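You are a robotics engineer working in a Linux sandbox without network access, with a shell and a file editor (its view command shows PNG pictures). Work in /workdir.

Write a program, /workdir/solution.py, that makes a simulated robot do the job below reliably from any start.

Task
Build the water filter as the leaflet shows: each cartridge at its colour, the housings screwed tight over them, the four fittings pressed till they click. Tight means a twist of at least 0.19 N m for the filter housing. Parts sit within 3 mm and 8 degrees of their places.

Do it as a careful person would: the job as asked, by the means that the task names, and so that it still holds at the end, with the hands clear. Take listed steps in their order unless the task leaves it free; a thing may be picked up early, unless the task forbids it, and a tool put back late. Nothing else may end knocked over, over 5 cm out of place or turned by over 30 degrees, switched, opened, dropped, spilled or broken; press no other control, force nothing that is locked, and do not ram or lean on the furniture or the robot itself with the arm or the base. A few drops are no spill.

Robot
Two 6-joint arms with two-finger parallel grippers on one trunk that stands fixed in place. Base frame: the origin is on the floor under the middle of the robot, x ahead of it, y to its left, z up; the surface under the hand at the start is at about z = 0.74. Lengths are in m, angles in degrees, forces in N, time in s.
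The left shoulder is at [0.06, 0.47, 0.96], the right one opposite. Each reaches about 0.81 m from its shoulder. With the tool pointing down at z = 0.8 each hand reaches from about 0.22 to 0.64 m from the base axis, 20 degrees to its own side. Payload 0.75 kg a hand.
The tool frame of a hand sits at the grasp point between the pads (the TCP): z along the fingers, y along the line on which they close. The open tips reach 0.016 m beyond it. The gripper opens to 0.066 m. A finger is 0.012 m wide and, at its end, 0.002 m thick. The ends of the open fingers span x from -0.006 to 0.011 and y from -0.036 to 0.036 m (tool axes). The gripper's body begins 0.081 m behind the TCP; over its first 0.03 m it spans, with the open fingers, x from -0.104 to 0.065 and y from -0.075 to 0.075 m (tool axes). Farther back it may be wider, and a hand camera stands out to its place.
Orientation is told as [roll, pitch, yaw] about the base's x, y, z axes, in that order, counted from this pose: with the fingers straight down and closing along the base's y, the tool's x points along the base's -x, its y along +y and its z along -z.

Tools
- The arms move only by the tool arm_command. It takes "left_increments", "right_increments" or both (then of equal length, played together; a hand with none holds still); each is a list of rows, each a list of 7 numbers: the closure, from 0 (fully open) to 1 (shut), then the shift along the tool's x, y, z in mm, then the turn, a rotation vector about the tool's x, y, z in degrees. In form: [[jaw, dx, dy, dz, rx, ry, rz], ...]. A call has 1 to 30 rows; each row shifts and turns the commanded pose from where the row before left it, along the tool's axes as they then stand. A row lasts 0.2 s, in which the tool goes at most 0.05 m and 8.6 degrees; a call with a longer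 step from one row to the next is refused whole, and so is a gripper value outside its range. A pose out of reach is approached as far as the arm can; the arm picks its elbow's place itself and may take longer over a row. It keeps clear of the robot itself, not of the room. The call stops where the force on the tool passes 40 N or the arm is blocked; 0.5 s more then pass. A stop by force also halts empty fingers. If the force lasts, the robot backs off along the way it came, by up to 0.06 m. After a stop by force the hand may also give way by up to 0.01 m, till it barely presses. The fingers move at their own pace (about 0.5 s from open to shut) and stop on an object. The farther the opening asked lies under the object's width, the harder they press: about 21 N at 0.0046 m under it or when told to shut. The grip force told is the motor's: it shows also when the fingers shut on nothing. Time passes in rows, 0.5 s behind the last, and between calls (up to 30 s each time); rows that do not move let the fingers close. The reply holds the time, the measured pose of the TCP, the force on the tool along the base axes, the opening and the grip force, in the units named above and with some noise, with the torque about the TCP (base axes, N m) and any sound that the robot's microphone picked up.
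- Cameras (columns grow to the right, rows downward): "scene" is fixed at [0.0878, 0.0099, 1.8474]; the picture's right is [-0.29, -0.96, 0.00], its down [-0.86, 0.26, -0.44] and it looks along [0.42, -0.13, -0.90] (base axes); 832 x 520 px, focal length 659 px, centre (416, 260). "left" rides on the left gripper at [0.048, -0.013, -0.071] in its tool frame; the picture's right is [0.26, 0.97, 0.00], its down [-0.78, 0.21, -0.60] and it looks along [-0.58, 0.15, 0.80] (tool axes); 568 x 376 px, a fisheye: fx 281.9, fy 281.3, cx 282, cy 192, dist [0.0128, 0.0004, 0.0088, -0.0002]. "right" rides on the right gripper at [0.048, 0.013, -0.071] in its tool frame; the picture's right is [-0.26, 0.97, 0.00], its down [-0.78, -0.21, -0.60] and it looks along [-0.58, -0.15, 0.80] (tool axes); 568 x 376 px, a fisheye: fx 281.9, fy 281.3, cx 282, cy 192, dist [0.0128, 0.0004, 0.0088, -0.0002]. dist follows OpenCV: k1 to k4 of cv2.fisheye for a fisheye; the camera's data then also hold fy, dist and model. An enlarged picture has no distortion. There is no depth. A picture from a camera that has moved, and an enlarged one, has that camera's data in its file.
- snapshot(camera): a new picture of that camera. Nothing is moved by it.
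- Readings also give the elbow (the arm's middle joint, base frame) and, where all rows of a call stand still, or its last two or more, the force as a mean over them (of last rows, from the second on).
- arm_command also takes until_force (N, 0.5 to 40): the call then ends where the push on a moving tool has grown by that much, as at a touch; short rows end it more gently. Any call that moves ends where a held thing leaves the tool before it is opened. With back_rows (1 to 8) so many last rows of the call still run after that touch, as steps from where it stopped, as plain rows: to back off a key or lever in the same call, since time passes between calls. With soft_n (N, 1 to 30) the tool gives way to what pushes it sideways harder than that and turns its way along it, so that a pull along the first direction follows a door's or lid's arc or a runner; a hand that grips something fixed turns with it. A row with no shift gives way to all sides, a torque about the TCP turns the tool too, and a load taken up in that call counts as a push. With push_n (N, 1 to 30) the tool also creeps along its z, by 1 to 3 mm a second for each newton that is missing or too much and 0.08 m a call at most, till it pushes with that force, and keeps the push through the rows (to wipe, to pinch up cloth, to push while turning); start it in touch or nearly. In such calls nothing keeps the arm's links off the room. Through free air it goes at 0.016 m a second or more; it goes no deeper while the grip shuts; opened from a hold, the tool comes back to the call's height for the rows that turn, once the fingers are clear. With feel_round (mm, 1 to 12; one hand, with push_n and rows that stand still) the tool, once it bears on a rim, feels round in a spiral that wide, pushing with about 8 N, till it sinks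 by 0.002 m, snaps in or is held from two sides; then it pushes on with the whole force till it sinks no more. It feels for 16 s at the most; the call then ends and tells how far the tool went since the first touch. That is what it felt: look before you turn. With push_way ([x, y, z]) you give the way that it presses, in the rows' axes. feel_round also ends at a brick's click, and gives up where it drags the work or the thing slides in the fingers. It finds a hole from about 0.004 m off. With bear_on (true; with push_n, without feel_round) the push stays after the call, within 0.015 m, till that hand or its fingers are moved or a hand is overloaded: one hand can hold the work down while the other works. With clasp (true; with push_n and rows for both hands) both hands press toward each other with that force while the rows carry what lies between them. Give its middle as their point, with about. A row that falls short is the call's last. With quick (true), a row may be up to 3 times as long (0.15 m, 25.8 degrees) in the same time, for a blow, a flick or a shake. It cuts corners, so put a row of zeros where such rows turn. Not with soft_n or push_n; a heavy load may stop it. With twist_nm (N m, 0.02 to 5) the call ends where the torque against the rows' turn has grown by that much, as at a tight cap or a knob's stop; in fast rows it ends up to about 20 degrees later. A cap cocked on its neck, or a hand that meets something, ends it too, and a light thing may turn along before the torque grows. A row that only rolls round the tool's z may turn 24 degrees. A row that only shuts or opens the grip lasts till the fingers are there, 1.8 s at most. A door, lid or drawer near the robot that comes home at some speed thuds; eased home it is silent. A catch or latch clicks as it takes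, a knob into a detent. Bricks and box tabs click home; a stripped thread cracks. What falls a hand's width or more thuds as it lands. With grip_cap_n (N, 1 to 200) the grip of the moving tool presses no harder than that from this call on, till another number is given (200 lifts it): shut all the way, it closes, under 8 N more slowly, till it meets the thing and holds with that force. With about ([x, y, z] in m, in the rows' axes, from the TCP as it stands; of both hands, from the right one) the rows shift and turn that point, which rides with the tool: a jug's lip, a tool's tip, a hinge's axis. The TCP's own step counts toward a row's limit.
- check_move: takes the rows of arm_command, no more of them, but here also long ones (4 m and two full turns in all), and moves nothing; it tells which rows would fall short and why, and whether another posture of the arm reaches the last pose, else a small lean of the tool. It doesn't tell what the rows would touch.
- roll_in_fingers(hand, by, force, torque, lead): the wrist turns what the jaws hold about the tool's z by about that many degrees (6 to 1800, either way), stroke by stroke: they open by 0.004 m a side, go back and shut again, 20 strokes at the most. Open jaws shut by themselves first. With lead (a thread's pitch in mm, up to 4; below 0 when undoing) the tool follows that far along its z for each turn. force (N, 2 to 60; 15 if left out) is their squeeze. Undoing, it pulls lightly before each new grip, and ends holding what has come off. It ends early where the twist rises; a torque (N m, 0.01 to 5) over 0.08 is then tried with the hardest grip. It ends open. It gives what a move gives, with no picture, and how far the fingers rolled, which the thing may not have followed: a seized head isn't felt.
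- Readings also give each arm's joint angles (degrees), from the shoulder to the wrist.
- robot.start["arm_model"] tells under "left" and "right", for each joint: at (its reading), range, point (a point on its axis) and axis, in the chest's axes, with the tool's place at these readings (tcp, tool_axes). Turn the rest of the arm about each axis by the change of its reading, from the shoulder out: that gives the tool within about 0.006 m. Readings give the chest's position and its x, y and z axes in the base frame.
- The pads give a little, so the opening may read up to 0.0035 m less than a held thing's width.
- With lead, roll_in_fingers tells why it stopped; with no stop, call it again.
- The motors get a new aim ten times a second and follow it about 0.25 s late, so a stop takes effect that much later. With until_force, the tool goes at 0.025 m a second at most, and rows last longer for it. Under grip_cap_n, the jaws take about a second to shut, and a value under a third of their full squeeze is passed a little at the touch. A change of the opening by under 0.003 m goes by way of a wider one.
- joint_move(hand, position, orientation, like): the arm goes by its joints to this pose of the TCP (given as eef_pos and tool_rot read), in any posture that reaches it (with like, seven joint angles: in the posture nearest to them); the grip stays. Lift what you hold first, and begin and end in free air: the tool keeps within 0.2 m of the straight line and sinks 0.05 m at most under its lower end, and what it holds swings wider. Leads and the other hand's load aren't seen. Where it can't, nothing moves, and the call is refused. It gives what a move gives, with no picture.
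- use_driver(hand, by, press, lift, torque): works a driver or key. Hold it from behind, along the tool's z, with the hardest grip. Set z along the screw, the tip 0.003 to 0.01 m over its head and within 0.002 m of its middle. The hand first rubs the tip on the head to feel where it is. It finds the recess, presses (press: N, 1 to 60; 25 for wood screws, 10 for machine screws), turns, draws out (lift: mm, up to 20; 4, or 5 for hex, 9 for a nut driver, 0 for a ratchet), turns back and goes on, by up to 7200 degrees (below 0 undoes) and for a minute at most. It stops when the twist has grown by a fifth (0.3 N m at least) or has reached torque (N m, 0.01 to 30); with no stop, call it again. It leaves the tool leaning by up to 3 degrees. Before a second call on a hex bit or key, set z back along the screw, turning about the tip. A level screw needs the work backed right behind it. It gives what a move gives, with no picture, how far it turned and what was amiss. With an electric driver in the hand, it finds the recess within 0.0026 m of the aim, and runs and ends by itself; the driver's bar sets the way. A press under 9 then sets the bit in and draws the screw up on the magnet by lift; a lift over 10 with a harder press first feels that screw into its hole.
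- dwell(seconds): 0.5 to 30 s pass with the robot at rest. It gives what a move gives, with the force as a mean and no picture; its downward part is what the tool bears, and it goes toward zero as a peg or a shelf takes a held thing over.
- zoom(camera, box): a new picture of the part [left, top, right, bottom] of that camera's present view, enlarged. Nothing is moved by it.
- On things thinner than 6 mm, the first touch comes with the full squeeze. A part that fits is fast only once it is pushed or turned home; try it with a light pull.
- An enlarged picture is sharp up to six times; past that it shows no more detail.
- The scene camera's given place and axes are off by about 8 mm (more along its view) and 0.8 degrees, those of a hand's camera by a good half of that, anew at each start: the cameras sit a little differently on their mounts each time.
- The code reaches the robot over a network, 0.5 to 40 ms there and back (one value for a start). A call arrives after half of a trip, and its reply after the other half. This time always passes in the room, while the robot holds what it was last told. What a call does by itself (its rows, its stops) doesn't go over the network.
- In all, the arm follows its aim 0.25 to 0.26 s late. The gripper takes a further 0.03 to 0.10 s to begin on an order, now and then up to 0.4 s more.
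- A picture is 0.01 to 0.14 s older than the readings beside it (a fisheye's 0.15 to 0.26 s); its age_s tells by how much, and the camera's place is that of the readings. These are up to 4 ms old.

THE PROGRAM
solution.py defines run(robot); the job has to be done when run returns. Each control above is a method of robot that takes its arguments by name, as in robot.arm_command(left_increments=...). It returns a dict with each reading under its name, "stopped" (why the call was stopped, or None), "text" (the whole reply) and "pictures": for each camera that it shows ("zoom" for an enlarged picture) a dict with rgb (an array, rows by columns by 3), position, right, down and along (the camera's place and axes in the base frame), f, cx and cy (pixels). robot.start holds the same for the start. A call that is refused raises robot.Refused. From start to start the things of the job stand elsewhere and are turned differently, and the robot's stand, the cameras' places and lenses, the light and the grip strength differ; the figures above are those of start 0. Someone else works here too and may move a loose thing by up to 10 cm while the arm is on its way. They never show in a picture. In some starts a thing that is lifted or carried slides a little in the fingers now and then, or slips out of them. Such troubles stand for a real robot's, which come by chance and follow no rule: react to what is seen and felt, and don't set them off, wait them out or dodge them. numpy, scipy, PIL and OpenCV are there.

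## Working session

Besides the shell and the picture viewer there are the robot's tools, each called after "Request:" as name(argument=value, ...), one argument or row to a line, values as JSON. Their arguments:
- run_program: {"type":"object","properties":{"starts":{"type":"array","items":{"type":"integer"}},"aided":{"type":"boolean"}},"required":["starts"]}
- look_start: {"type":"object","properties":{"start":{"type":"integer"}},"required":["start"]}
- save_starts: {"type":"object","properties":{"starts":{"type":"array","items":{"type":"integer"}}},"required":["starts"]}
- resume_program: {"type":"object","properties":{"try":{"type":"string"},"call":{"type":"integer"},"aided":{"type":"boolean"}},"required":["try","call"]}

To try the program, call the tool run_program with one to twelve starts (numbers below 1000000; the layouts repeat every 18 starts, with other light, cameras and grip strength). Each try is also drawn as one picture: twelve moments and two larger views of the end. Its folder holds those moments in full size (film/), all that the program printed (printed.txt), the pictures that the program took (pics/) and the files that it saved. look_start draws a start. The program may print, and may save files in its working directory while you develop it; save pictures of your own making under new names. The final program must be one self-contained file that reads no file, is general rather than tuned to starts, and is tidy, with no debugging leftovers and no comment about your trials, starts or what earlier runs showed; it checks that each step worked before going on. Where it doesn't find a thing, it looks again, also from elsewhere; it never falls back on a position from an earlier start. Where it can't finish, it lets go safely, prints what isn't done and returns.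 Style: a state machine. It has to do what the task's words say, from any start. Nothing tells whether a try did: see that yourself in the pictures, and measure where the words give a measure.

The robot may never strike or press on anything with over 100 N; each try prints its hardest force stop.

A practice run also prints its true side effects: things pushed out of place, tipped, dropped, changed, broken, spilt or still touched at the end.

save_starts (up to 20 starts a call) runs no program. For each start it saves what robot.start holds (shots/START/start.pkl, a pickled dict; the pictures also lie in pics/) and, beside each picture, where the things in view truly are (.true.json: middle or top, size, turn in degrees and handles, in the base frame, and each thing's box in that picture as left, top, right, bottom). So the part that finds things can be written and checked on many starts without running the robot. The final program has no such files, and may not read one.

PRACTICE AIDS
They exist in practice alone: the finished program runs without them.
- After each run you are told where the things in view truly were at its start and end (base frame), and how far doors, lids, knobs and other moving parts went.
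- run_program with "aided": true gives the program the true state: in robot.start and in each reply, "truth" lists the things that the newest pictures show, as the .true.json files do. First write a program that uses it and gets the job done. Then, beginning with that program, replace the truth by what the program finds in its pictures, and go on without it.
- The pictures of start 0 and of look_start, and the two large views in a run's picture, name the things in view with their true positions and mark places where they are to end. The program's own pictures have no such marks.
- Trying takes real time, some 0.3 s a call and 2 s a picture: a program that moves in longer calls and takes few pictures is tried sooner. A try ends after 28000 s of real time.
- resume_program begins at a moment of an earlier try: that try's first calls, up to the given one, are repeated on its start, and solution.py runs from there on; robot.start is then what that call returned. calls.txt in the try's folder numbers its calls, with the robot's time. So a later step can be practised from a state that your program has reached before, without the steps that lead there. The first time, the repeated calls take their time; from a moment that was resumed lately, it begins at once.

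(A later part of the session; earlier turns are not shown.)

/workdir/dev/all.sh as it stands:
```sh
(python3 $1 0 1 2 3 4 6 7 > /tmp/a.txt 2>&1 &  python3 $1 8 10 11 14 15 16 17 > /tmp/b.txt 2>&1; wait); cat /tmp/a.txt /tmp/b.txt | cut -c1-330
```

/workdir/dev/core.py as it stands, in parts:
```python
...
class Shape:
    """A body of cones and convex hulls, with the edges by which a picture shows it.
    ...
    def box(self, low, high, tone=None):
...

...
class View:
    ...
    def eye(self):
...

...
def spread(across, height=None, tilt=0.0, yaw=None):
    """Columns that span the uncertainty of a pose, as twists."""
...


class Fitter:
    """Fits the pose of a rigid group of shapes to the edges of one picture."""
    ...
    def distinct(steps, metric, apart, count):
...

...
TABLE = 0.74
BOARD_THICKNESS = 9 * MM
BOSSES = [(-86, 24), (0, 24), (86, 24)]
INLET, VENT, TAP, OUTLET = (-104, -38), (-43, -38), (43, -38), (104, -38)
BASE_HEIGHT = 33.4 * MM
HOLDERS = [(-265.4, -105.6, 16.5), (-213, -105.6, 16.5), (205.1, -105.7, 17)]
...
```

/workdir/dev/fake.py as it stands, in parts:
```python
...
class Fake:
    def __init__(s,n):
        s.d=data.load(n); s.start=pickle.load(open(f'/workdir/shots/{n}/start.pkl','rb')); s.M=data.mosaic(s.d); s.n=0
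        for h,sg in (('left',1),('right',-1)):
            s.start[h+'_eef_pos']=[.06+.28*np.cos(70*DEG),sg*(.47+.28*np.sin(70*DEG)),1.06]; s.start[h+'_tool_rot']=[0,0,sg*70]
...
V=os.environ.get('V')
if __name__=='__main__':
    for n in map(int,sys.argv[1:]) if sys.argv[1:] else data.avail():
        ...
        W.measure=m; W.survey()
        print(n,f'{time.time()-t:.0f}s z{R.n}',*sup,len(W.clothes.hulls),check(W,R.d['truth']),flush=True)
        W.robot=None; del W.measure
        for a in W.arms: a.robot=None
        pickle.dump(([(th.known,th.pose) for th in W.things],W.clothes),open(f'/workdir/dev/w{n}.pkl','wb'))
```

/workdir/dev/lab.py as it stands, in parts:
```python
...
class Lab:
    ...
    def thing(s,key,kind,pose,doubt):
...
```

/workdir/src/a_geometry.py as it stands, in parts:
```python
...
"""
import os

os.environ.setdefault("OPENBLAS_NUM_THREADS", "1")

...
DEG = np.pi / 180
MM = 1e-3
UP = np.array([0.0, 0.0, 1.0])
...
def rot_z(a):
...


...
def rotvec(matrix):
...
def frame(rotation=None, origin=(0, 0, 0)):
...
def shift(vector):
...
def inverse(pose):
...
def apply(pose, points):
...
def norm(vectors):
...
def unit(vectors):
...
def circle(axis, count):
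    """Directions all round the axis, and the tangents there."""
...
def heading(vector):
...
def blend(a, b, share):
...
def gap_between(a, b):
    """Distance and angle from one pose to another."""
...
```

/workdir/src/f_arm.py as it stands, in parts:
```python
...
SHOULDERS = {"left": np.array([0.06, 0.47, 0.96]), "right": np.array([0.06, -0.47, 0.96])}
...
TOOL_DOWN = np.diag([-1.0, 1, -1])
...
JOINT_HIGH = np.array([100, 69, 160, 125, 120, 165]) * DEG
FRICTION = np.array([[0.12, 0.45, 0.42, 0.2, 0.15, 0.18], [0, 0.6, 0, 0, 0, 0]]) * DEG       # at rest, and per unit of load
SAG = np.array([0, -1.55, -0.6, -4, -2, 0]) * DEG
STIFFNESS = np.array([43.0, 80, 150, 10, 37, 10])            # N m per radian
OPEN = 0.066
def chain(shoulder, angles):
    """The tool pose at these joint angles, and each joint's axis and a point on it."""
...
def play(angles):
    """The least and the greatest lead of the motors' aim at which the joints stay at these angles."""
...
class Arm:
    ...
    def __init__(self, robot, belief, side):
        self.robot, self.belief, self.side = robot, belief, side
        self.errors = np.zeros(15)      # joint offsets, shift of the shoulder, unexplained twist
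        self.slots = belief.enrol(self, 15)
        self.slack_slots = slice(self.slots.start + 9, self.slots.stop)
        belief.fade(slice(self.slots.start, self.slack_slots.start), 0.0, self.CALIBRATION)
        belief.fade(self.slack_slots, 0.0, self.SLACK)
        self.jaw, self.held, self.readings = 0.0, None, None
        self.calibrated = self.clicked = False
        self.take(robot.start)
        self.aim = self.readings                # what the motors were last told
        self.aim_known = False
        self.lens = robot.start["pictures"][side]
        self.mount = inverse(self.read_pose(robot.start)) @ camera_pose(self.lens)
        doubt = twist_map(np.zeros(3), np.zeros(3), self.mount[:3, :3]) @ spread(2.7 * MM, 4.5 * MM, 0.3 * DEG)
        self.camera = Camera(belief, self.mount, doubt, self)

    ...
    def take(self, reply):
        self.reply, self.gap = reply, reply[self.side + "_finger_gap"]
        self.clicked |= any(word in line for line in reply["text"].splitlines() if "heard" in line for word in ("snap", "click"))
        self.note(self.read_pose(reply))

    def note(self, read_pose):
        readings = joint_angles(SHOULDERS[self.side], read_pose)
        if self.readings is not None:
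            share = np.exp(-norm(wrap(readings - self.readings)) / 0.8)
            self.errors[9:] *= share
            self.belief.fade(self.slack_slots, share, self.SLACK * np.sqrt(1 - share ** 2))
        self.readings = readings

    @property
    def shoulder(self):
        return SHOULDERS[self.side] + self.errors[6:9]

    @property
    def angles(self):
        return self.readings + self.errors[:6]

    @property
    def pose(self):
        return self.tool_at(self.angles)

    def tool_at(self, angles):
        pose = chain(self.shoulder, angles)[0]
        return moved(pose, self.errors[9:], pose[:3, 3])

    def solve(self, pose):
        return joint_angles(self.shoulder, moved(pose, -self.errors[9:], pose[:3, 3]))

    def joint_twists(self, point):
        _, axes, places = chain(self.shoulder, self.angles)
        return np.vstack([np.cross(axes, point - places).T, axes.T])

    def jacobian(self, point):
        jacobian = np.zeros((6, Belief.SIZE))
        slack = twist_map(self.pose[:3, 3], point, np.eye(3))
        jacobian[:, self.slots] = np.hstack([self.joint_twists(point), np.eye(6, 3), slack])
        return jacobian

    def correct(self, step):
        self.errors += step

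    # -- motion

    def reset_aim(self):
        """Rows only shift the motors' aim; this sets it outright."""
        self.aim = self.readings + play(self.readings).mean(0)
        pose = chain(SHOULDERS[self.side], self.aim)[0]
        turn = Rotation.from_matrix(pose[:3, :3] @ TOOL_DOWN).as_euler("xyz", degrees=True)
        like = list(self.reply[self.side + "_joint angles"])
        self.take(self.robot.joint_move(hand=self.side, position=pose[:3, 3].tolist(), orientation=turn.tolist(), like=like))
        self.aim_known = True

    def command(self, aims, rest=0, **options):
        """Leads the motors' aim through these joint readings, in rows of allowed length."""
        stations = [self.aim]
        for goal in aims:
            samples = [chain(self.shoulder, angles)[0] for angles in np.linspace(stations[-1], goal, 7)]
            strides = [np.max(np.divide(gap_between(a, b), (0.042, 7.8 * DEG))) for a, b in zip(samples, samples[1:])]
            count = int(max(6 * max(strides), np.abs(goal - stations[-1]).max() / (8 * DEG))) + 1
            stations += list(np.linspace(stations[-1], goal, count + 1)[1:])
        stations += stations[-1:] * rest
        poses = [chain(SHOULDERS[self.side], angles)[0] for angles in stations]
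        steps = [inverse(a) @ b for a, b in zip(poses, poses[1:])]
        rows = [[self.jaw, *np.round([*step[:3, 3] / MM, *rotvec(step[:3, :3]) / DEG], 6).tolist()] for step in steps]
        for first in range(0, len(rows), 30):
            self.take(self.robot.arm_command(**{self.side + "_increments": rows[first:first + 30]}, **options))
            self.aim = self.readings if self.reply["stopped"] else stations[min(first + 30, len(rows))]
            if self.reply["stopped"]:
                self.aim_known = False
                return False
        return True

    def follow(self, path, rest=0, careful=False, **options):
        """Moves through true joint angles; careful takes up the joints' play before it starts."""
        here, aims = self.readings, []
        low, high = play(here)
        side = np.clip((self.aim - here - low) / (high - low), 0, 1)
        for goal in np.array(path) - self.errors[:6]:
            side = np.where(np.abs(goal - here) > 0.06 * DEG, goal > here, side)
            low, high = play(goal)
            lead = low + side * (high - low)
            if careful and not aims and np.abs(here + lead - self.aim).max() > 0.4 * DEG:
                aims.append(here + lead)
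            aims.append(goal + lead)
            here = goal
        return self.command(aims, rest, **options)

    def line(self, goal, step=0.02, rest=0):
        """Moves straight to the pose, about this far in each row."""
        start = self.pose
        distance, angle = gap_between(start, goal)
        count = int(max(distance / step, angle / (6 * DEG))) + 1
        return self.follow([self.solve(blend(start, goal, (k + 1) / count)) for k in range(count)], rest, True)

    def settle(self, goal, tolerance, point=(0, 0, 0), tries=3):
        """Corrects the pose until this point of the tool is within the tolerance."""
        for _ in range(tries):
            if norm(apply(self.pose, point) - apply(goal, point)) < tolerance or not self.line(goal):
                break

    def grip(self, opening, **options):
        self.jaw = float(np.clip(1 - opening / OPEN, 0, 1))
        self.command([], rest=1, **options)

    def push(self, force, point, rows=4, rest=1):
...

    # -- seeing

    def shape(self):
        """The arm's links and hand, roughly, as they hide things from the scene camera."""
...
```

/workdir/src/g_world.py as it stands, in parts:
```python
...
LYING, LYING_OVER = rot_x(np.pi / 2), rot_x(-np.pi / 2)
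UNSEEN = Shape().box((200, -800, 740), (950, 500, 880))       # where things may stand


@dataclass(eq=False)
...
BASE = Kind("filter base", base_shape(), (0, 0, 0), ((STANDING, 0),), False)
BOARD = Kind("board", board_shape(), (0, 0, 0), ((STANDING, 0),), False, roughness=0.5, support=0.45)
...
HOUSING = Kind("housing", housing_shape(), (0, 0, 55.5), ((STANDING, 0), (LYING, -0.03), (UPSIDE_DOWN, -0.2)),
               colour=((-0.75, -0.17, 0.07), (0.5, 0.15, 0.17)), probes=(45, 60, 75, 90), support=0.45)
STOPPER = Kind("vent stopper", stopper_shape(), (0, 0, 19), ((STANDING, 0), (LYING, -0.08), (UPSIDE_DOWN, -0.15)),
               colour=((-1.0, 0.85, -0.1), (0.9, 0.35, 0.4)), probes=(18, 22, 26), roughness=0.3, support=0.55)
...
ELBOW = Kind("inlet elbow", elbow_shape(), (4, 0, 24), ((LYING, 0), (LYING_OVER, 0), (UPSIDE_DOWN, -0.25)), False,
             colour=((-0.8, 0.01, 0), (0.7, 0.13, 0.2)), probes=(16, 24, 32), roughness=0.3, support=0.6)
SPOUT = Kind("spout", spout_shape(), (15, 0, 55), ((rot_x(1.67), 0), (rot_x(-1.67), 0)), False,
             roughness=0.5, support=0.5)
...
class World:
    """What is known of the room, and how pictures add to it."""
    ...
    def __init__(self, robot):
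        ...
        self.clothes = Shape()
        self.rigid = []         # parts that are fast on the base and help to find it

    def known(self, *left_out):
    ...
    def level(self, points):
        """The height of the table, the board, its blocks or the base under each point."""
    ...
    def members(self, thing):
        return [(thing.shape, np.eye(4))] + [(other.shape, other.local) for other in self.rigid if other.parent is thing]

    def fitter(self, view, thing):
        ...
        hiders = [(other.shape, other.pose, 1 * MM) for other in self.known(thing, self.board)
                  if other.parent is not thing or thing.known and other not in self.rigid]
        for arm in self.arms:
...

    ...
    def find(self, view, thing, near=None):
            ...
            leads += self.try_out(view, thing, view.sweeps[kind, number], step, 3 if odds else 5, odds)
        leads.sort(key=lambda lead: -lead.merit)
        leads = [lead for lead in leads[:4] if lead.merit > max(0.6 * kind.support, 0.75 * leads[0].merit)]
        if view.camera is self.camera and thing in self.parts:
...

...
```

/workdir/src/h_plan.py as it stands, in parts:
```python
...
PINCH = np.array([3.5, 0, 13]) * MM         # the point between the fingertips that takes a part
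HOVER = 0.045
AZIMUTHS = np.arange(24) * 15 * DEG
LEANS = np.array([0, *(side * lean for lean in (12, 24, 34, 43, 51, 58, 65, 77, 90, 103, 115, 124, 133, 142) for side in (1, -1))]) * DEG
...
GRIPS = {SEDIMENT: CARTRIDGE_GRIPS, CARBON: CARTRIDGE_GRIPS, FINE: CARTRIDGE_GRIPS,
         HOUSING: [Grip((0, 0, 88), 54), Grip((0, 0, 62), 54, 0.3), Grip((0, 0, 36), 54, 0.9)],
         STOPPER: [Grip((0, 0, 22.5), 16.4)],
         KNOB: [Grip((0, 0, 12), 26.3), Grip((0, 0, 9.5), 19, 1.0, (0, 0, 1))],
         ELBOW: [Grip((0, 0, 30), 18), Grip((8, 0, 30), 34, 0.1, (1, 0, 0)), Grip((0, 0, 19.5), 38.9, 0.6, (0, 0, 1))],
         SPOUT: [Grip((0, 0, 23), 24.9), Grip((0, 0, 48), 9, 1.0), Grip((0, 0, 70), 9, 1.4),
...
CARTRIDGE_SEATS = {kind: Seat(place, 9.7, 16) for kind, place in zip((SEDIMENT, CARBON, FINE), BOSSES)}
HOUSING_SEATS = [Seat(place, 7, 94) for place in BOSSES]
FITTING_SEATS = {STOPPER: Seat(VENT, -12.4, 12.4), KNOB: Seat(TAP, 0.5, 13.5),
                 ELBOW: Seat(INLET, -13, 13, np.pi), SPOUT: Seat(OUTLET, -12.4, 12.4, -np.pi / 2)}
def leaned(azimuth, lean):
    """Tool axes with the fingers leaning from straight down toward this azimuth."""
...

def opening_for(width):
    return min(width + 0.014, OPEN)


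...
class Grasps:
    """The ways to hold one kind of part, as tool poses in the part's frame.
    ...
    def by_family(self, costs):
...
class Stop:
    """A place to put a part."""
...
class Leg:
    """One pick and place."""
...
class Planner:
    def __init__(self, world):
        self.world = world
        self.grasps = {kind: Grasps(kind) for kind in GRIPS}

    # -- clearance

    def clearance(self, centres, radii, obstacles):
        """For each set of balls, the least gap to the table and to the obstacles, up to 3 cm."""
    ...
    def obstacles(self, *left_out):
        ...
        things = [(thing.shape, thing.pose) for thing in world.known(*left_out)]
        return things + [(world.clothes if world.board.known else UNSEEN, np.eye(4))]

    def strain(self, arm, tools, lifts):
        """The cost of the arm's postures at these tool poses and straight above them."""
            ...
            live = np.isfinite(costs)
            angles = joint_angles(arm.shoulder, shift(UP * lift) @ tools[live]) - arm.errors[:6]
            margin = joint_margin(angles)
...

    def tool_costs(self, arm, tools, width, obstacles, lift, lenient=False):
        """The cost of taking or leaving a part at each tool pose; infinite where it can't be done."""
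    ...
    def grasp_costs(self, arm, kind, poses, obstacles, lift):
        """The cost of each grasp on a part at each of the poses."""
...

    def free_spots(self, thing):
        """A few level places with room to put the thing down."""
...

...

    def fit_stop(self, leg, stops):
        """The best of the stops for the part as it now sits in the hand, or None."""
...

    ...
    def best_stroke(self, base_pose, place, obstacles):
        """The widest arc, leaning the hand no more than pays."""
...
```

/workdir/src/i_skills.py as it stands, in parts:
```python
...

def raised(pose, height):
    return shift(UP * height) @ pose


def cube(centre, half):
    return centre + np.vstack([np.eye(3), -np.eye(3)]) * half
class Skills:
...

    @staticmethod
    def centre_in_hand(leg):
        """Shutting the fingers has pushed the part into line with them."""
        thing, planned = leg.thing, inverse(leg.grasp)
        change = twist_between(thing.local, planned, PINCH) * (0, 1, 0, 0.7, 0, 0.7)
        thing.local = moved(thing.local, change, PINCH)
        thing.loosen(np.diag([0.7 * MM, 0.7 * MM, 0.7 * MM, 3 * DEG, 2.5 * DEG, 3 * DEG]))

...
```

View /workdir/runs/019_start3/film.png

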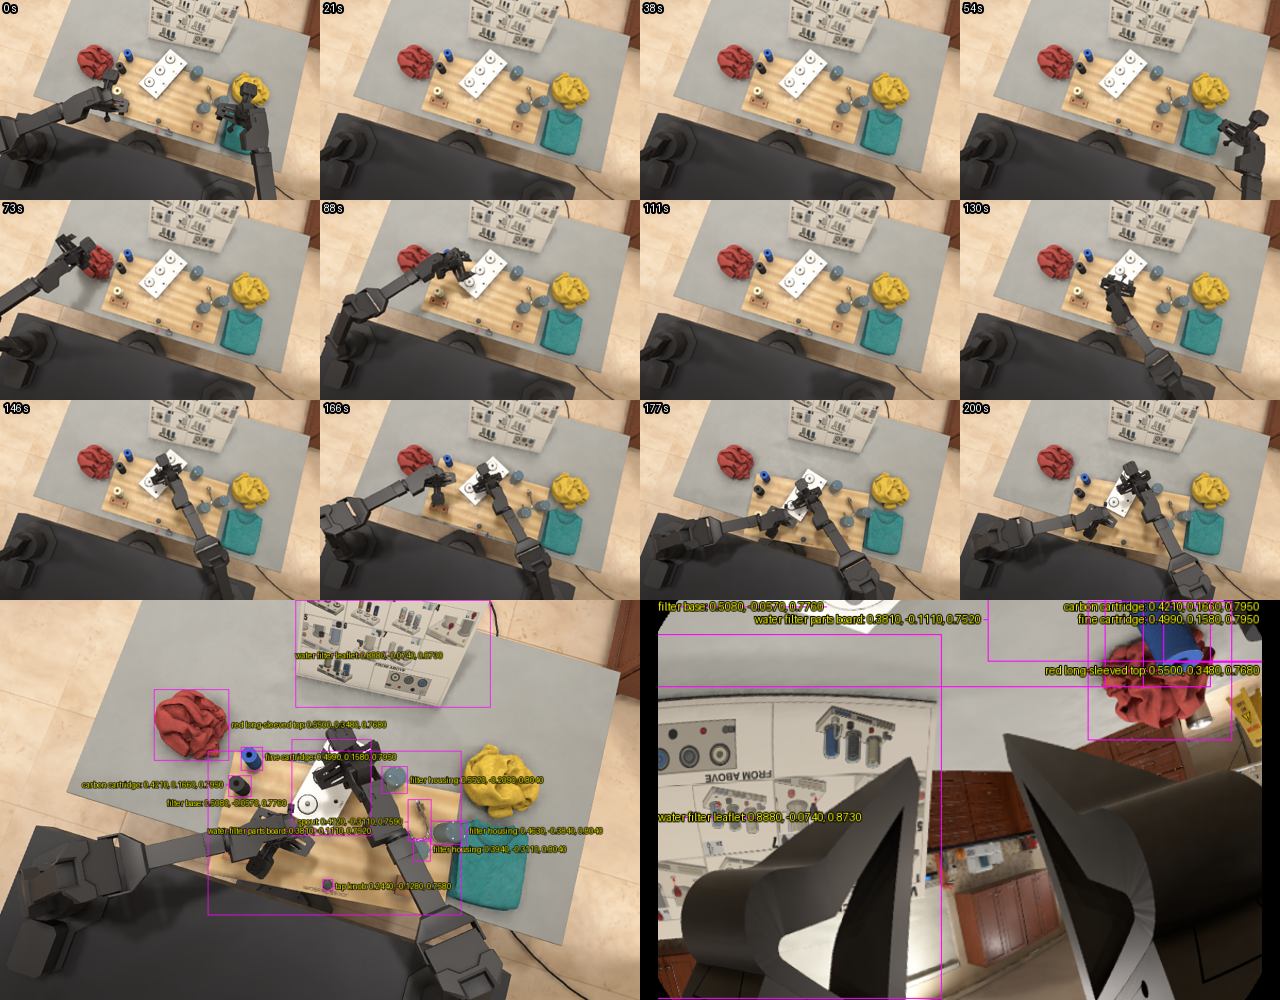

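```bash
cd /workdir && python3 - <<'EOF'
p='src/f_arm.py'; s=open(p).read()
s=s.replace("[0, 0.6, 0, 0, 0, 0]]","[0, 0.78, 0, 0, 0, 0]]").replace("[[0.12, 0.45, 0.42, 0.2, 0.15, 0.18]","[[0.13, 0.42, 0.42, 0.16, 0.17, 0.18]").replace("[0, -1.55, -0.6, -4, -2, 0]","[0, -1.37, -0.6, -4, -1, 0]")
s=s.replace("[43.0, 80, 150, 10, 37, 10])            #","[165.0, 230, 280, 60, 170, 11])          #")
s=s.replace('''        self.aim_known = False
        self.lens''','''        self.aim_known = False
        self.lens''')
s=s.replace('''        self.jaw, self.held, self.readings = 0.0, None, None
''','''        self.trim = np.zeros((2, 6))    # what the joints' play differs from the usual near this posture
        self.jaw, self.held, self.readings = 0.0, None, None
''')
s=s.replace('''        self.clicked |= any(word in line for line in reply["text"].splitlines() if "heard" in line for word in ("snap", "click"))
''','''        for line in reply["text"].splitlines():
            for sound in re.findall("snap|click|pop", line) if line.startswith("heard") else []:
                self.clicked = sound != "pop"
''')
s=s.replace('''            self.errors[9:] *= share
''','''            self.errors[9:] *= share
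            self.trim *= share
''')
a=s.index('    # -- motion'); b=s.index('    # -- seeing')
s=s[:a]+'''    @property
    def force(self):
        return np.array(self.reply[self.side + "_contact_force"])

    @property
    def twist(self):
        """The torque that resists a turn about the tool's z."""
        return -self.pose[:3, 2] @ self.reply[self.side + "_wrist_torque"]

    # -- motion

    def reset_aim(self):
        """Rows only shift the motors' aim; this sets it outright."""
        aim = self.readings + play(self.readings).mean(0)
        pose = chain(SHOULDERS[self.side], aim)[0]
        turn = Rotation.from_matrix(pose[:3, :3] @ TOOL_DOWN).as_euler("xyz", degrees=True)
        try:
            self.take(self.robot.joint_move(hand=self.side, position=pose[:3, 3].tolist(), orientation=turn.tolist(),
                                            like=list(self.reply[self.side + "_joint angles"])))
        except self.robot.Refused:
            return
        self.aim_known = not self.reply["stopped"]
        self.aim = aim if self.aim_known else self.readings

    def command(self, aims, rest=0, **options):
        """Leads the motors' aim through these joint readings.  False: it was stopped or fell short."""
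        stations = [self.aim]
        for goal in aims:
            change = np.abs(goal - stations[-1])
            if change[:5].any():
                samples = [chain(self.shoulder, angles)[0] for angles in np.linspace(stations[-1], goal, 7)]
                strides = [np.max(np.divide(gap_between(a, b), (0.044, 8 * DEG))) for a, b in zip(samples, samples[1:])]
                count = int(max(6 * max(strides), change.max() / (11 * DEG))) + 1
            else:
                count = int(change[5] / (23 * DEG)) + 1
            stations += list(np.linspace(stations[-1], goal, count + 1)[1:])
        stations += stations[-1:] * rest
        poses = [chain(SHOULDERS[self.side], angles)[0] for angles in stations]
        steps = [inverse(a) @ b for a, b in zip(poses, poses[1:])]
        rows = [[self.jaw, *np.round([*step[:3, 3] / MM, *rotvec(step[:3, :3]) / DEG], 6).tolist()] for step in steps]
        for first in range(0, len(rows), 30):
            self.take(self.robot.arm_command(**{self.side + "_increments": rows[first:first + 30]}, **options))
            if self.reply["stopped"] or "out of reach" in self.reply["text"]:
                self.aim, self.aim_known = self.readings, False
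                return False
            self.aim = stations[min(first + 30, len(rows))]
        return True

    def lead_for(self, force, point):
        """How far the aim must lead the joints for the tool to exert this force at this point."""
        return self.joint_twists(point)[:3].T @ force / STIFFNESS

    def follow(self, path, rest=0, careful=False, load=np.zeros(6), **options):
        """Moves through true joint angles; careful takes up the joints' play before it starts."""
        here, aims = self.readings, []
        low, high = np.sort(play(here) + self.trim, 0) + load
        side = np.clip((self.aim - here - low) / np.maximum(high - low, 1e-6), 0, 1)
        for goal in np.array(path) - self.errors[:6]:
            side = np.where(np.abs(goal - here) > 0.05 * DEG, goal > here, side)
            low, high = np.sort(play(goal) + self.trim, 0) + load
            lead = low + side * (high - low)
            if careful and not aims and np.abs(here + lead - self.aim).max() > 0.4 * DEG:
                aims.append(here + lead)
            aims.append(goal + lead)
            here = goal
        return self.command(aims, rest, **options)

    def line(self, goal, step=0.02, rest=0, free=True, **options):
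        """Moves straight to the pose, about this far in each row; in free air, it learns from the miss."""
        start, angles, end = self.pose, self.angles, self.solve(goal)
        distance, angle = gap_between(start, goal)
        count = int(max(distance / step, angle / (6 * DEG))) + 1
        arrived = self.follow([self.solve(blend(start, goal, (k + 1) / count)) for k in range(count)], rest, True, **options)
        if arrived and free:
            ways = np.where(np.abs(end - angles) > 0.05 * DEG, np.sign(end - angles), 0)
            short = np.clip(end - self.angles, -0.4 * DEG, 0.4 * DEG) * np.abs(ways)
            self.trim += short * np.where([ways < 0, ways > 0], 0.75, 0.35)
        return arrived

    def settle(self, goal, tolerance, point=(0, 0, 0), tries=3):
        """Corrects the pose until this point of the tool is within the tolerance."""
        for _ in range(tries):
            if norm(apply(self.pose, point) - apply(goal, point)) < tolerance or not self.line(goal, rest=1):
                break

    def roll(self, angle, **options):
        return self.command([self.aim + np.eye(6)[5] * angle], **options)

    def grip(self, opening, **options):
        self.jaw = float(np.clip(1 - opening / OPEN, 0, 1))
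        self.command([], rest=1, **options)

    def push(self, force, point, rows=3, rest=0):
        """Leans on what the tool touches, with this force at this point and no torque."""
        lead, band = self.lead_for(force, point), play(self.readings)
        way = self.lead_for(unit(force) * 25, point)
        goal = self.readings + lead + np.clip(band.mean(0) + way, *band)
        return self.command(np.linspace(self.aim, goal, rows + 1)[1:], rest)

'''+s[b:]
open(p,'w').write(s)
p='src/a_geometry.py'; s=open(p).read()
s=s.replace("import os\n","import os\nimport re\n",1)
open(p,'w').write(s)

p='src/g_world.py'; s=open(p).read()
s=s.replace('''UNSEEN = Shape().box((200, -800, 740), (950, 500, 880))       # where things may stand
''','''UNSEEN = Shape().box((200, -800, 740), (950, 500, 880))       # where things may stand
TRUNK = Shape().box((-200, -620, 500), (195, 620, 838))
''')
s=s.replace('''        self.rigid = []         # parts that are fast on the base and help to find it
''','''        self.mirages = []       # kinds and places that the scene camera showed and a hand camera did not
''')
s=s.replace('''        return [(thing.shape, np.eye(4))] + [(other.shape, other.local) for other in self.rigid if other.parent is thing]
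''','''        """The shapes by which to fit a thing; while it is lost, what sits on it counts as well."""
        riders = [other for other in self.things if other.parent is thing and not thing.known]
        return [(thing.shape, np.eye(4))] + [(other.shape, other.local) for other in riders]
''')
s=s.replace('''                  if other.parent is not thing or thing.known and other not in self.rigid]''','''                  if other.parent is not thing or thing.known]''')
s=s.replace('''        leads.sort(key=lambda lead: -lead.merit)
        leads = [lead for lead in leads[:4]''','''        for lead in leads if view.camera is self.camera else []:
            middle = apply(lead.match.pose, thing.pivot)
            lead.odds -= 0.25 * sum(other is kind and norm(place - middle) < 0.012 for other, place in self.mirages)
        leads.sort(key=lambda lead: -lead.merit)
        leads = [lead for lead in leads[:4]''')
open(p,'w').write(s)

p='src/h_plan.py'; s=open(p).read()
s=s.replace("return things + [(world.clothes if world.board.known else UNSEEN, np.eye(4))]","return things + [(TRUNK, np.eye(4)), (world.clothes if world.board.known else UNSEEN, np.eye(4))]")
s=s.replace('''    def strain(self''','''    @staticmethod
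    def assembled(base_pose):
        """The base at this pose with its housings on, as obstacles."""
        return [(BASE.shape, base_pose)] + [(HOUSING.shape, base_pose @ seat.pose) for seat in HOUSING_SEATS]

    def strain(self''')
a=s.index('    def free_spots'); b=s.index('    def fit_stop')
s=s[:a]+'''    def free_spots(self, thing, obstacles):
        """A few level places with room to put the thing down."""
        world = self.world
        x, y = np.meshgrid(np.arange(-0.29, 0.3, 0.02), np.arange(-0.15, 0.27, 0.02))
        spots = apply(world.board.pose, np.column_stack([x.ravel(), y.ravel(), 0 * x.ravel()]))
        levels = world.level(spots[:, None] + circle(UP, 12)[0] * (thing.radius + 0.008))
        spots[:, 2] = levels[:, 0] + 0.01
        room = np.min([shape.distance(apply(inverse(pose), spots)) for shape, pose in obstacles if shape is not BOARD.shape], 0)
        reach = np.min([norm((spots - arm.shoulder)[:, :2]) for arm in world.arms], 0)
        worth = np.minimum(room - thing.radius, 0.06) - 0.3 * np.maximum(reach - 0.42, 0)
        worth[(np.ptp(levels, axis=1) > 0) | (room < thing.radius + 0.015)] = -np.inf
        return Fitter.distinct(spots[np.argsort(-worth)[:np.isfinite(worth).sum()]], np.eye(3), 0.07, 9) - UP * 0.01

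    def stopovers(self, thing, obstacles):
        """Places for putting the thing down to take it anew."""
        kind, board, spots, found = thing.kind, self.world.board, self.free_spots(thing, obstacles), []
        for rest, odds in kind.rests:
            upright = rest[2, 2] > 0.99
            if odds > -0.1 and kind is not STOPPER:
                for spot in spots:
                    for yaw in [0.0] if upright else AZIMUTHS[::2]:
                        pose = frame(rot_z(yaw) @ rest, spot) @ shift(-thing.pivot)
                        found.append(Stop(None, raised(pose, spot[2] - apply(pose, thing.shape.points)[:, 2].min()), 0.0))
        if kind in (STOPPER, ELBOW, SPOUT):
            depth = FITTING_SEATS[kind].depth * MM
            for hole in np.array(HOLDERS) * MM:
                for yaw in [0.0] if kind.round else AZIMUTHS[::2]:
                    stop = Stop(board, frame(rot_z(yaw), hole - UP * depth), depth)
                    above = apply(stop.pose, thing.shape.points[thing.shape.points[:, 2] > depth + 2 * MM])
                    if self.clearance(above, 0.0, [entry for entry in obstacles if entry[0] is not board.shape]) > 0.008:
                        found.append(stop)
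        return found

    def costs_at(self, kind, poses, obstacles, lift=HOVER):
        """The cost of each grasp for each arm, on a part at each of the poses."""
        return np.array([self.grasp_costs(arm, kind, np.array(poses), obstacles, lift) for arm in self.world.arms])

    def start_costs(self, thing, obstacles):
        """The cost of each grasp on the part where it is; those like ones that failed there cost more."""
        grasps, costs = self.grasps[thing.kind], self.costs_at(thing.kind, [thing.pose], obstacles)[:, 0]
        for arm, tool in self.barred:
            if norm(tool[:3, 3] - thing.middle) < thing.radius + 0.02:
                alike = np.sum(grasps.poses[:, :3, :3] * (thing.pose[:3, :3].T @ tool[:3, :3]), (1, 2)) > 2.85
                costs[self.world.arms.index(arm), alike] += 1.5
        return costs

    def is_crowded(self, thing):
        """Whether the housings, once they stand, will make this loose part hard to take."""
        if self.world.base.distance(thing.points).min() > 0.12:
            return False
        obstacles = self.obstacles(thing)
        later = self.start_costs(thing, obstacles + self.assembled(self.world.base.pose)).min()
        return later > 2.5 and later > self.start_costs(thing, obstacles).min() + 1

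    def next_leg(self, thing, seat, base_path=None):
        """The first leg of the cheapest way to bring the thing to its seat, or None.

        With the poses that the base is yet to pass, the leg takes the thing out of its way.
        """
        world, kind, grasps = self.world, thing.kind, self.grasps[thing.kind]
        stops, base_pose = [Stop(world.base, seat.pose, seat.depth * MM)], world.base.pose
        obstacles = at_seat = self.obstacles(thing)
        starts = self.start_costs(thing, obstacles)
        if base_path is not None:
            base_pose = base_path[-1]
            at_seat = self.assembled(base_pose)[:None if kind in FITTING_SEATS else 1]
            obstacles = obstacles + self.assembled(base_pose) + [(BASE.shape, pose) for pose in base_path[:-1]]
        ends = self.costs_at(kind, [base_pose @ seat.pose], at_seat, seat.depth * MM + 0.025)
        onward = grasps.by_family(ends)         # per arm, stop and family: the cost from there on
        totals = grasps.by_family(starts)[:, None] + onward
        wanted = starts.min() < np.inf and (totals.min() > 2.5 or base_path is not None)
        extra = self.stopovers(thing, obstacles) if wanted else []
        if extra:
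            stops += extra
            between = self.costs_at(kind, [stop.pose for stop in extra], obstacles)
            ends, families = np.concatenate([ends, between], 1), grasps.by_family(between)
            penalty = np.array([2.0 + (stop.local[2, 2] < 0.99) * kind.round for stop in extra])
            for _ in range(3):
                rest = (families + onward.min(1, keepdims=True)).min((0, 2)) + penalty
                onward = np.concatenate([onward[:, :1], families + rest[:, None]], 1)
            totals = grasps.by_family(starts)[:, None] + onward
        if base_path is not None:
            totals[:, 0] = np.inf
        if not np.isfinite(totals.min()):
            return None
        arm, number, family = np.unravel_index(totals.argmin(), totals.shape)
        pick, put = (np.where(grasps.families == family, costs, np.inf).argmin() for costs in (starts[arm], ends[arm, number]))
        stop = stops[number]
        stop.local = stop.local @ grasps.poses[put] @ inverse(grasps.poses[pick])
        return Leg(totals.min(), world.arms[arm], thing, grasps.poses[pick], grasps.widths[pick], stop)

'''+s[b:]
s=s.replace('''        self.grasps = {kind: Grasps(kind) for kind in GRIPS}
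''','''        self.grasps = {kind: Grasps(kind) for kind in GRIPS}
        self.barred = []        # arms and tool poses at which a pick failed
''')
s=s.replace('''def opening_for''','''def raised(pose, height):
    return shift(UP * height) @ pose


def opening_for''')
s=s.replace("shift(UP * lift) @ tools[live]","raised(tools[live], lift)")
open(p,'w').write(s)
EOF
cat > src/h_slide.py <<'EOF'


# --------------------------------------------------------------------------- moving the base

SPIGOT_WIDTH = 12.6 * MM
DRAG_LIFT = 10 * MM


@dataclass
class Drag:
    """One hand lifts an end of the base by its spigot and draws it along; the other end trails."""
    arm: Arm
    grasp: np.ndarray       # the tool's pose in the frame of the base
    move: np.ndarray
    path: list              # poses that the base passes in this drag and the next
    blockers: list          # parts that must be out of the way first


def flat(points):
    return points[..., 0] + 1j * points[..., 1]


class Mover:
    """Plans drags that bring the base within easy reach.

    The base is too heavy to carry, and pushed it takes the board along.  Its places are pairs
    of complex numbers: where its middle is and where its x points.
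    """

    STEPS = 6
    HANDLES = flat(np.array(BOSSES[::2])) * MM
    FEET = np.array([(115 + 47j, 115 - 47j), (-115 + 47j, -115 - 47j)]) * MM     # those across from each handle

    def __init__(self, world, planner):
        self.world, self.planner = world, planner
        grid = flat(np.dstack(np.meshgrid(*[np.arange(-8, 9) * 0.025] * 2))).ravel()
        self.moves = grid[(np.abs(grid) > 0.03) & (np.abs(grid) < 0.205) & (grid.real < 0.06)]

    def trail(self, middle, way, end):
        """The places that the base passes in each of the moves; the last axis is that of time."""
        handle, arm = self.HANDLES[end], self.HANDLES[end] - self.FEET[end].mean()
        step = self.moves / self.STEPS
        held, way, places = (middle + way * handle)[..., None], way[..., None], []
        for _ in range(self.STEPS):
            way = way * np.exp(1j * np.imag(step * np.conj(way * arm)) / (abs(arm) ** 2 + 0.07 ** 2))
            held = held + step
            places.append((held - way * handle, way))
        return np.moveaxis(np.array(places), 0, -1)

    def reach(self, points):
        return np.min([np.abs(points - flat(arm.shoulder)) for arm in self.world.arms], 0)

    def on_board(self, points):
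        board = self.world.board.pose
        local = (points - flat(board[:3, 3])) / flat(board[:3, 0])
        return (np.abs(local.real) < 0.31) & (np.abs(local.imag) < 0.163)

    @staticmethod
    def gaps(middle, way, points):
        """The least distance from the base to the points."""
        local = (points - middle[..., None]) / way[..., None]
        return np.hypot(np.maximum(np.abs(local.real) - 0.13, 0), np.maximum(np.abs(local.imag) - 0.062, 0)).min(-1)

    def hardship(self, middle, way):
        """How hard the job is with the base at these places."""
        def at(places):
            return middle[..., None] + way[..., None] * flat(np.array(places)) * MM

        bosses, holes = at(BOSSES), at([INLET, VENT, TAP, OUTLET])
        behind = np.clip((self.reach(holes).mean(-1) - self.reach(bosses).mean(-1)) / 0.06, 0, 1)
        cost = np.sum(np.maximum((self.reach(bosses) - 0.575) / 0.03, 0) ** 1.5, -1) + behind
        cost += np.sum(np.maximum((self.reach(holes) + 0.03 * behind[..., None] - 0.58) / 0.04, 0) ** 1.5, -1)
        cost += np.sum(np.maximum(0.33 - holes.real, 0) / 0.02, -1)
        holders = flat(apply(self.world.board.pose, np.array(HOLDERS) * MM))
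        return cost + np.maximum(0.085 - self.gaps(middle, way, holders), 0) / 0.025

    def sweep(self, middle, way, end, parts):
        """For each move from these places: the path, what the move costs, and which parts it meets."""
        middles, ways = self.trail(middle, way, end)
        feet = middles[..., None] + ways[..., None] * self.FEET[end]
        blocks = flat(apply(self.world.board.pose, BOARD.shape.points[8:]))
        allowed = self.on_board(feet).all((-1, -2)) & (self.gaps(middles, ways, blocks).min(-1) > 0.025)
        allowed &= self.on_board(middle[..., None] + way[..., None] * self.FEET[end]).all(-1)[..., None]
        margins, met = np.append([0.018] * (self.STEPS - 1), 0.03), []
        for part in parts:
            points = part.points
            outline = flat(points[(points @ circle(UP, 8)[0].T).argmax(0)])
            now = self.gaps(middle, way, outline)[..., None, None]
            met.append(np.any(self.gaps(middles, ways, outline) < np.minimum(margins, now - 2 * MM), -1))
        return middles, ways, np.where(allowed, 1 + 3 * np.abs(self.moves), np.inf), np.stack(met, -1)

    def holds(self, end):
        """For each move, the best arm and grasp on this end's spigot, and what they cost."""
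        world, planner = self.world, self.planner
        spigot = np.array([*BOSSES[2 * end], 15]) * MM
        axes = [leaned(azimuth, lean) for azimuth in AZIMUTHS for lean in LEANS[:15]]
        grasps = np.array([frame(turn, spigot - turn @ PINCH) for turn in axes])
        shifts = np.array([shift((move.real, move.imag, DRAG_LIFT)) for share in (0.35, 0.7, 1) for move in self.moves * share])
        others, best = planner.obstacles(world.base), [(np.inf, None, None)] * len(self.moves)
        for arm in world.arms:
            tools = world.base.pose @ grasps
            costs = planner.tool_costs(arm, tools, SPIGOT_WIDTH, planner.obstacles(), 0.03)
            order = np.argsort(costs)[:np.isfinite(costs).sum()]
            for k in np.unique(np.append(order[:3], order[:60:12])):
                along = planner.tool_costs(arm, shifts @ tools[k], SPIGOT_WIDTH, others, 0.02).reshape(3, -1).max(0)
                best = [min(old, (max(new, costs[k]), arm, grasps[k]), key=lambda entry: entry[0]) for old, new in zip(best, along)]
        return best

    def plan(self, fixed=()):
        """The first of the one or two drags that pay best, or None.  The fixed parts stay where they are."""
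        world = self.world
        middle, way = (np.array(flat(world.base.pose[:3, column])) for column in (3, 0))
        least, best = self.hardship(middle, way) - 0.3, None
        if least < 1:
            return None
        parts = [part for part in world.parts if part.known]
        fees = np.array([1000 if part in fixed else 0.7 if part.kind in (ELBOW, SPOUT) else 1.3 for part in parts])
        for end in (0, 1):
            middles, ways, costs, met = self.sweep(middle, way, end, parts)
            if not np.isfinite(costs).any():
                continue
            holds = self.holds(end)
            costs += 0.5 * np.array([hold[0] for hold in holds])
            alone = costs + met @ fees + self.hardship(middles[:, -1], ways[:, -1])
            for k in np.argsort(alone)[:min(np.isfinite(alone).sum(), 50)]:
                options = [(alone[k], middles[k], ways[k], met[k])]
                for second in (0, 1):
                    middle_k, way_k = np.array(middles[k, -1]), np.array(ways[k, -1])
                    more_middles, more_ways, more, more_met = self.sweep(middle_k, way_k, second, parts)
                    more += np.maximum(self.reach(middle_k + way_k * self.HANDLES[second]) - 0.66, 0) * 20 + 0.5
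                    both = costs[k] + more + (met[k] | more_met) @ fees + self.hardship(more_middles[:, -1], more_ways[:, -1])
                    n = both.argmin()
                    options.append((both[n], np.append(middles[k], more_middles[n]), np.append(ways[k], more_ways[n]), met[k] | more_met[n]))
                cost, path_middles, path_ways, in_way = min(options, key=lambda option: option[0])
                if cost < least:
                    height = TABLE + BOARD_THICKNESS + BASE_HEIGHT
                    path = [frame(rot_z(np.angle(b)), (a.real, a.imag, height)) for a, b in zip(path_middles[1::2], path_ways[1::2])]
                    move = np.array([self.moves[k].real, self.moves[k].imag, 0])
                    least, best = cost, Drag(*holds[k][1:], move, path, [part for part, hit in zip(parts, in_way) if hit])
        return best
EOF
python3 - <<'EOF'
p='/workdir/src/i_skills.py'; s=open(p).read()
s=s.replace('''def raised(pose, height):
    return shift(UP * height) @ pose


''','')
open(p,'w').write(s)
EOF
python3 build.py; cd dev; cat > plan.py <<'EOF'
from fake import *
def load(n):
    R=type('R',(),{})(); R.start=pickle.load(open(f'/workdir/shots/{n}/start.pkl','rb')); W=World(R); poses,W.clothes=pickle.load(open(f'w{n}.pkl','rb'))
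    for th,(k,p) in zip(W.things,poses): th.known=k; th.put(p,spread(.002))
    return W
def desc(leg,th):
    if leg is None: return 'NONE'
    a=th.pose@leg.grasp; T=leg.stop.pose@leg.grasp
    return f"{leg.arm.side[0]}{np.degrees(np.arccos(-a[2,2])):.0f}>{np.degrees(np.arccos(-T[2,2])):.0f}{'t' if leg.stop.support is None else 'h' if leg.stop.support.kind is BOARD else ''}"
def seat_of(th): return CARTRIDGE_SEATS.get(th.kind) or FITTING_SEATS.get(th.kind) or HOUSING_SEATS[1]
nm=lambda th: th.kind.name.split()[-1][:2]
def prepare(W,P,out):
    M=Mover(W,P); fixed=[]
    for k in range(9):
        d=M.plan(fixed)
        if d is None: break
        if d.blockers:
            th=d.blockers[0]; leg=P.next_leg(th,seat_of(th),d.path); out.append(f'clear-{nm(th)}:{desc(leg,th)}')
            if leg is None: fixed.append(th)
            else: th.put(leg.stop.pose,spread(.001))
        else:
            T=W.base.pose@d.grasp; W.base.put(d.path[2],spread(.001)); out.append(f'DRAG-{d.arm.side[0]}{np.degrees(np.arccos(-T[2,2])):.0f}({d.move[0]*100:.0f},{d.move[1]*100:.0f})')
    for th in W.parts[6:]:
        if P.is_crowded(th):
            leg=P.next_leg(th,seat_of(th),[W.base.pose]); out.append(f'early-{nm(th)}:{desc(leg,th)}')
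            if leg: th.put(leg.stop.pose,spread(.001))
    out.append(f'@{W.base.pose[0,3]:.2f},{W.base.pose[1,3]:.2f},{heading(W.base.pose[:,0])/DEG:.0f}')
if __name__=='__main__':
  P=None
  for n in map(int,sys.argv[1:]):
    W=load(n); t=time.time()
    if P is None: P=Planner(W)
    P.world=W; out=[]; prepare(W,P,out); out.append(f'{time.time()-t:.0f}s')
    def do(th,seat):
        o=[]
        for k in range(4):
            leg=P.next_leg(th,seat); o.append(desc(leg,th)+(f'({leg.cost:.1f})' if leg and k==0 else ''))
            if leg is None or leg.stop.support is W.base: break
            th.put(leg.stop.pose,spread(.001))
        th.put(seat.pose,spread(.001),W.base); out.append(nm(th)+':'+','.join(o))
    for th in W.parts[:3]: do(th,CARTRIDGE_SEATS[th.kind])
    seats=sorted(HOUSING_SEATS,key=lambda s:-norm(apply(W.base.pose,s.pose[:3,3])-W.arms[0].shoulder))
    for th,seat in zip(sorted(W.parts[3:6],key=lambda t:t.middle[0]),seats):
        do(th,seat); inner=[c for c in W.parts[:3] if CARTRIDGE_SEATS[c.kind].place==seat.place]
        s=P.best_stroke(W.base.pose,seat.place,P.obstacles(th,*inner)); out.append('[NONE]' if s is None else f'[{s.arm.side[0]}{s.lean/DEG:.0f}/{(s.first-s.last)/DEG:.0f}]')
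    for th in W.parts[6:]: do(th,FITTING_SEATS[th.kind])
    print(n,f'{time.time()-t:.0f}s',*out,flush=True)
EOF
sed -i 's/cut -c1-330/cut -c1-420/' all.sh; time sh all.sh plan.py
```

```text
0 23s @0.41,-0.12,18 2s ca:l34>34(0.2) ca:l24>24(0.0) ca:r13>12(0.0) ho:r24>24(0.1) [r22/170] ho:r0>0(0.0) [r0/320] ho:r34>34(0.2) [r0/320] st:r12>12(0.2) kn:r12>12(0.1) el:NONE sp:r9>6t(8.4),r53>43h,r34>34
1 16s early-sp:NONE @0.42,-0.17,-93 4s ca:l50>51t(2.9),r24>24 ca:l51>51(0.6) ca:r23>24(0.0) ho:r12>12(0.0) [r0/320] ho:r0>0(0.0) [r0/320] ho:r52>52t(5.6),r32>58 [r0/315] st:l33>34(0.5) kn:r24>24(0.2) el:l29>30t(9.4),l6>6t,l26>64h,l34>34 sp:NONE
2 15s @0.60,-0.23,-29 0s ca:r58>58(1.4) ca:r43>43(0.8) ca:r25>24(0.0) ho:r34>34(0.2) [r38/95] ho:r24>24(0.0) [r30/140] ho:r12>12(0.0) [r0/320] st:r24>25(0.1) kn:r12>13(0.2) el:NONE sp:r39>58h(3.2),r34>34
3 17s @0.60,-0.03,-24 0s ca:l24>24t(2.9),r58>58 ca:l43>43(0.4) ca:l23>24(0.0) ho:r65>65(1.0) [r54/20] ho:r51>51(0.5) [r46/60] ho:r44>43(0.3) [l38/115] st:r24>24(0.2) kn:r34>34(0.2) el:r8>24t(6.4),r34>56h,r34>34 sp:r41>58h(4.6),r43>43
4 27s @0.41,-0.23,-164 1s ca:r34>34(0.2) ca:r43>43(0.5) ca:r12>12(0.0) ho:r0>0(0.0) [r0/315] ho:r12>12(0.0) [r0/320] ho:r21>13t(3.6),r25>65 [r0/320] st:r24>24(0.0) kn:r18>43(0.2) el:r27>64h(4.9),r8>8 sp:r23>19t(6.5),l53>43h,r34>34
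6 21s @0.53,-0.11,-171 0s ca:l43>42(0.4) ca:r34>33(0.2) ca:r34>33(0.1) ho:r34>33(0.2) [r38/95] ho:r24>23(0.1) [r14/160] ho:r25>25t(3.6),l32>57 [r0/320] st:l51>50(1.1) kn:l34>33(0.2) el:NONE sp:r42>58h(3.2),l34>34
7 15s @0.60,-0.08,-21 0s ca:r58>58(1.6) ca:l58>58(1.2) ca:l33>34(0.2) ho:r59>58(0.7) [r46/35] ho:r43>43(0.4) [r38/75] ho:r34>34(0.2) [r30/105] st:r12>12(0.1) kn:r43>43(0.7) el:l27>64h(3.8),r40>40 sp:NONE
8 23s clear-ho:r34>34t DRAG-r12(5,-5) DRAG-r12(-8,-2) @0.52,-0.20,-60 6s ca:r58>58(1.3) ca:l34>34t(3.0),r51>51 ca:r24>24(0.1) ho:r12>12(0.0) [r0/320] ho:r12>12(0.0) [r0/320] ho:r34>34(0.1) [r0/320] st:r43>43(1.2) kn:r9>12(0.0) el:l31>28t(6.4),r34>56h,r34>34 sp:r45>51h(4.4),r34>34
10 8s @0.47,-0.17,-90 0s ca:r51>51(0.8) ca:l58>58(1.1) ca:r24>24(0.0) ho:r24>24(0.1) [r14/160] ho:r0>0(0.0) [r0/320] ho:r13>12(0.0) [r0/320] st:r12>12(0.1) kn:r8>34(0.3) el:l26>64h(3.2),r24>24 sp:r54>43h(4.0),r34>34
11 14s @0.45,-0.18,-3 0s ca:l43>43t(2.9),r24>24 ca:l51>51(0.5) ca:l34>34(0.2) ho:r12>12(0.0) [r0/320] ho:r0>0(0.0) [r0/315] ho:r43>43t(4.0),r25>65 [r0/320] st:r12>12(0.1) kn:r12>12(0.3) el:r41>48h(4.1),r16>16 sp:r37>51h(3.6),r34>34
14 19s clear-ho:r50>51t clear-ho:NONE clear-st:r0>0h clear-el:l10>10t clear-sp:r40>51h clear-sp:l0>0h DRAG-r12(-2,-8) DRAG-r12(0,5) DRAG-r12(0,-5) @0.56,-0.14,-97 12s ca:l34>34t(2.1),r0>0 ca:l12>12t(2.0),r24>24 ca:r45>43(0.4) ho:r34>34(0.3) [r38/90] ho:r34>34(0.2) [r30/135] ho:r51>51(0.7) [r0/315] st:r12>12(0.1) kn:r12>12(0.1) el:l22>22t(5.9),r42>48h,r40>40 sp:r43>43(1.4)
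15 13s clear-sp:l51>51h DRAG-r12(-5,0) @0.44,-0.12,0 6s ca:r34>34(0.2) ca:l34>34(0.2) ca:r13>12(0.0) ho:r24>24(0.1) [r22/145] ho:r12>12(0.0) [r0/320] ho:r0>0(0.0) [r0/320] st:NONE kn:r24>24(0.1) el:r4>2t(5.9),r42>48h,r16>16 sp:r12>12(2.1)
16 18s DRAG-r11(5,2) @0.43,-0.21,5 1s ca:r24>24(0.0) ca:r34>34(0.2) ca:r1>0(0.0) ho:r12>12(0.0) [r0/315] ho:r0>0(0.0) [r0/315] ho:r0>0(0.0) [r0/320] st:r12>12(0.1) kn:r24>24(0.3) el:l35>40t(7.1),l26>64h,r16>16 sp:r35>58h(4.3),r34>34
17 29s clear-ho:NONE clear-ca:l1>0t DRAG-r12(-5,0) clear-sp:NONE clear-ca:NONE @0.50,-0.06,-102 8s ca:l50>51(1.5) ca:l43>43(0.4) ca:l24>24(0.1) ho:r43>43(0.4) [l38/105] ho:r24>24(0.0) [r30/135] ho:r45>43t(5.1),r32>58 [r0/315] st:l24>24(0.1) kn:r13>12(0.1) el:NONE sp:r30>31t(8.1),r53>43h,r34>34
real	2m14.614s
user	4m5.317s
sys	0m9.737s
```

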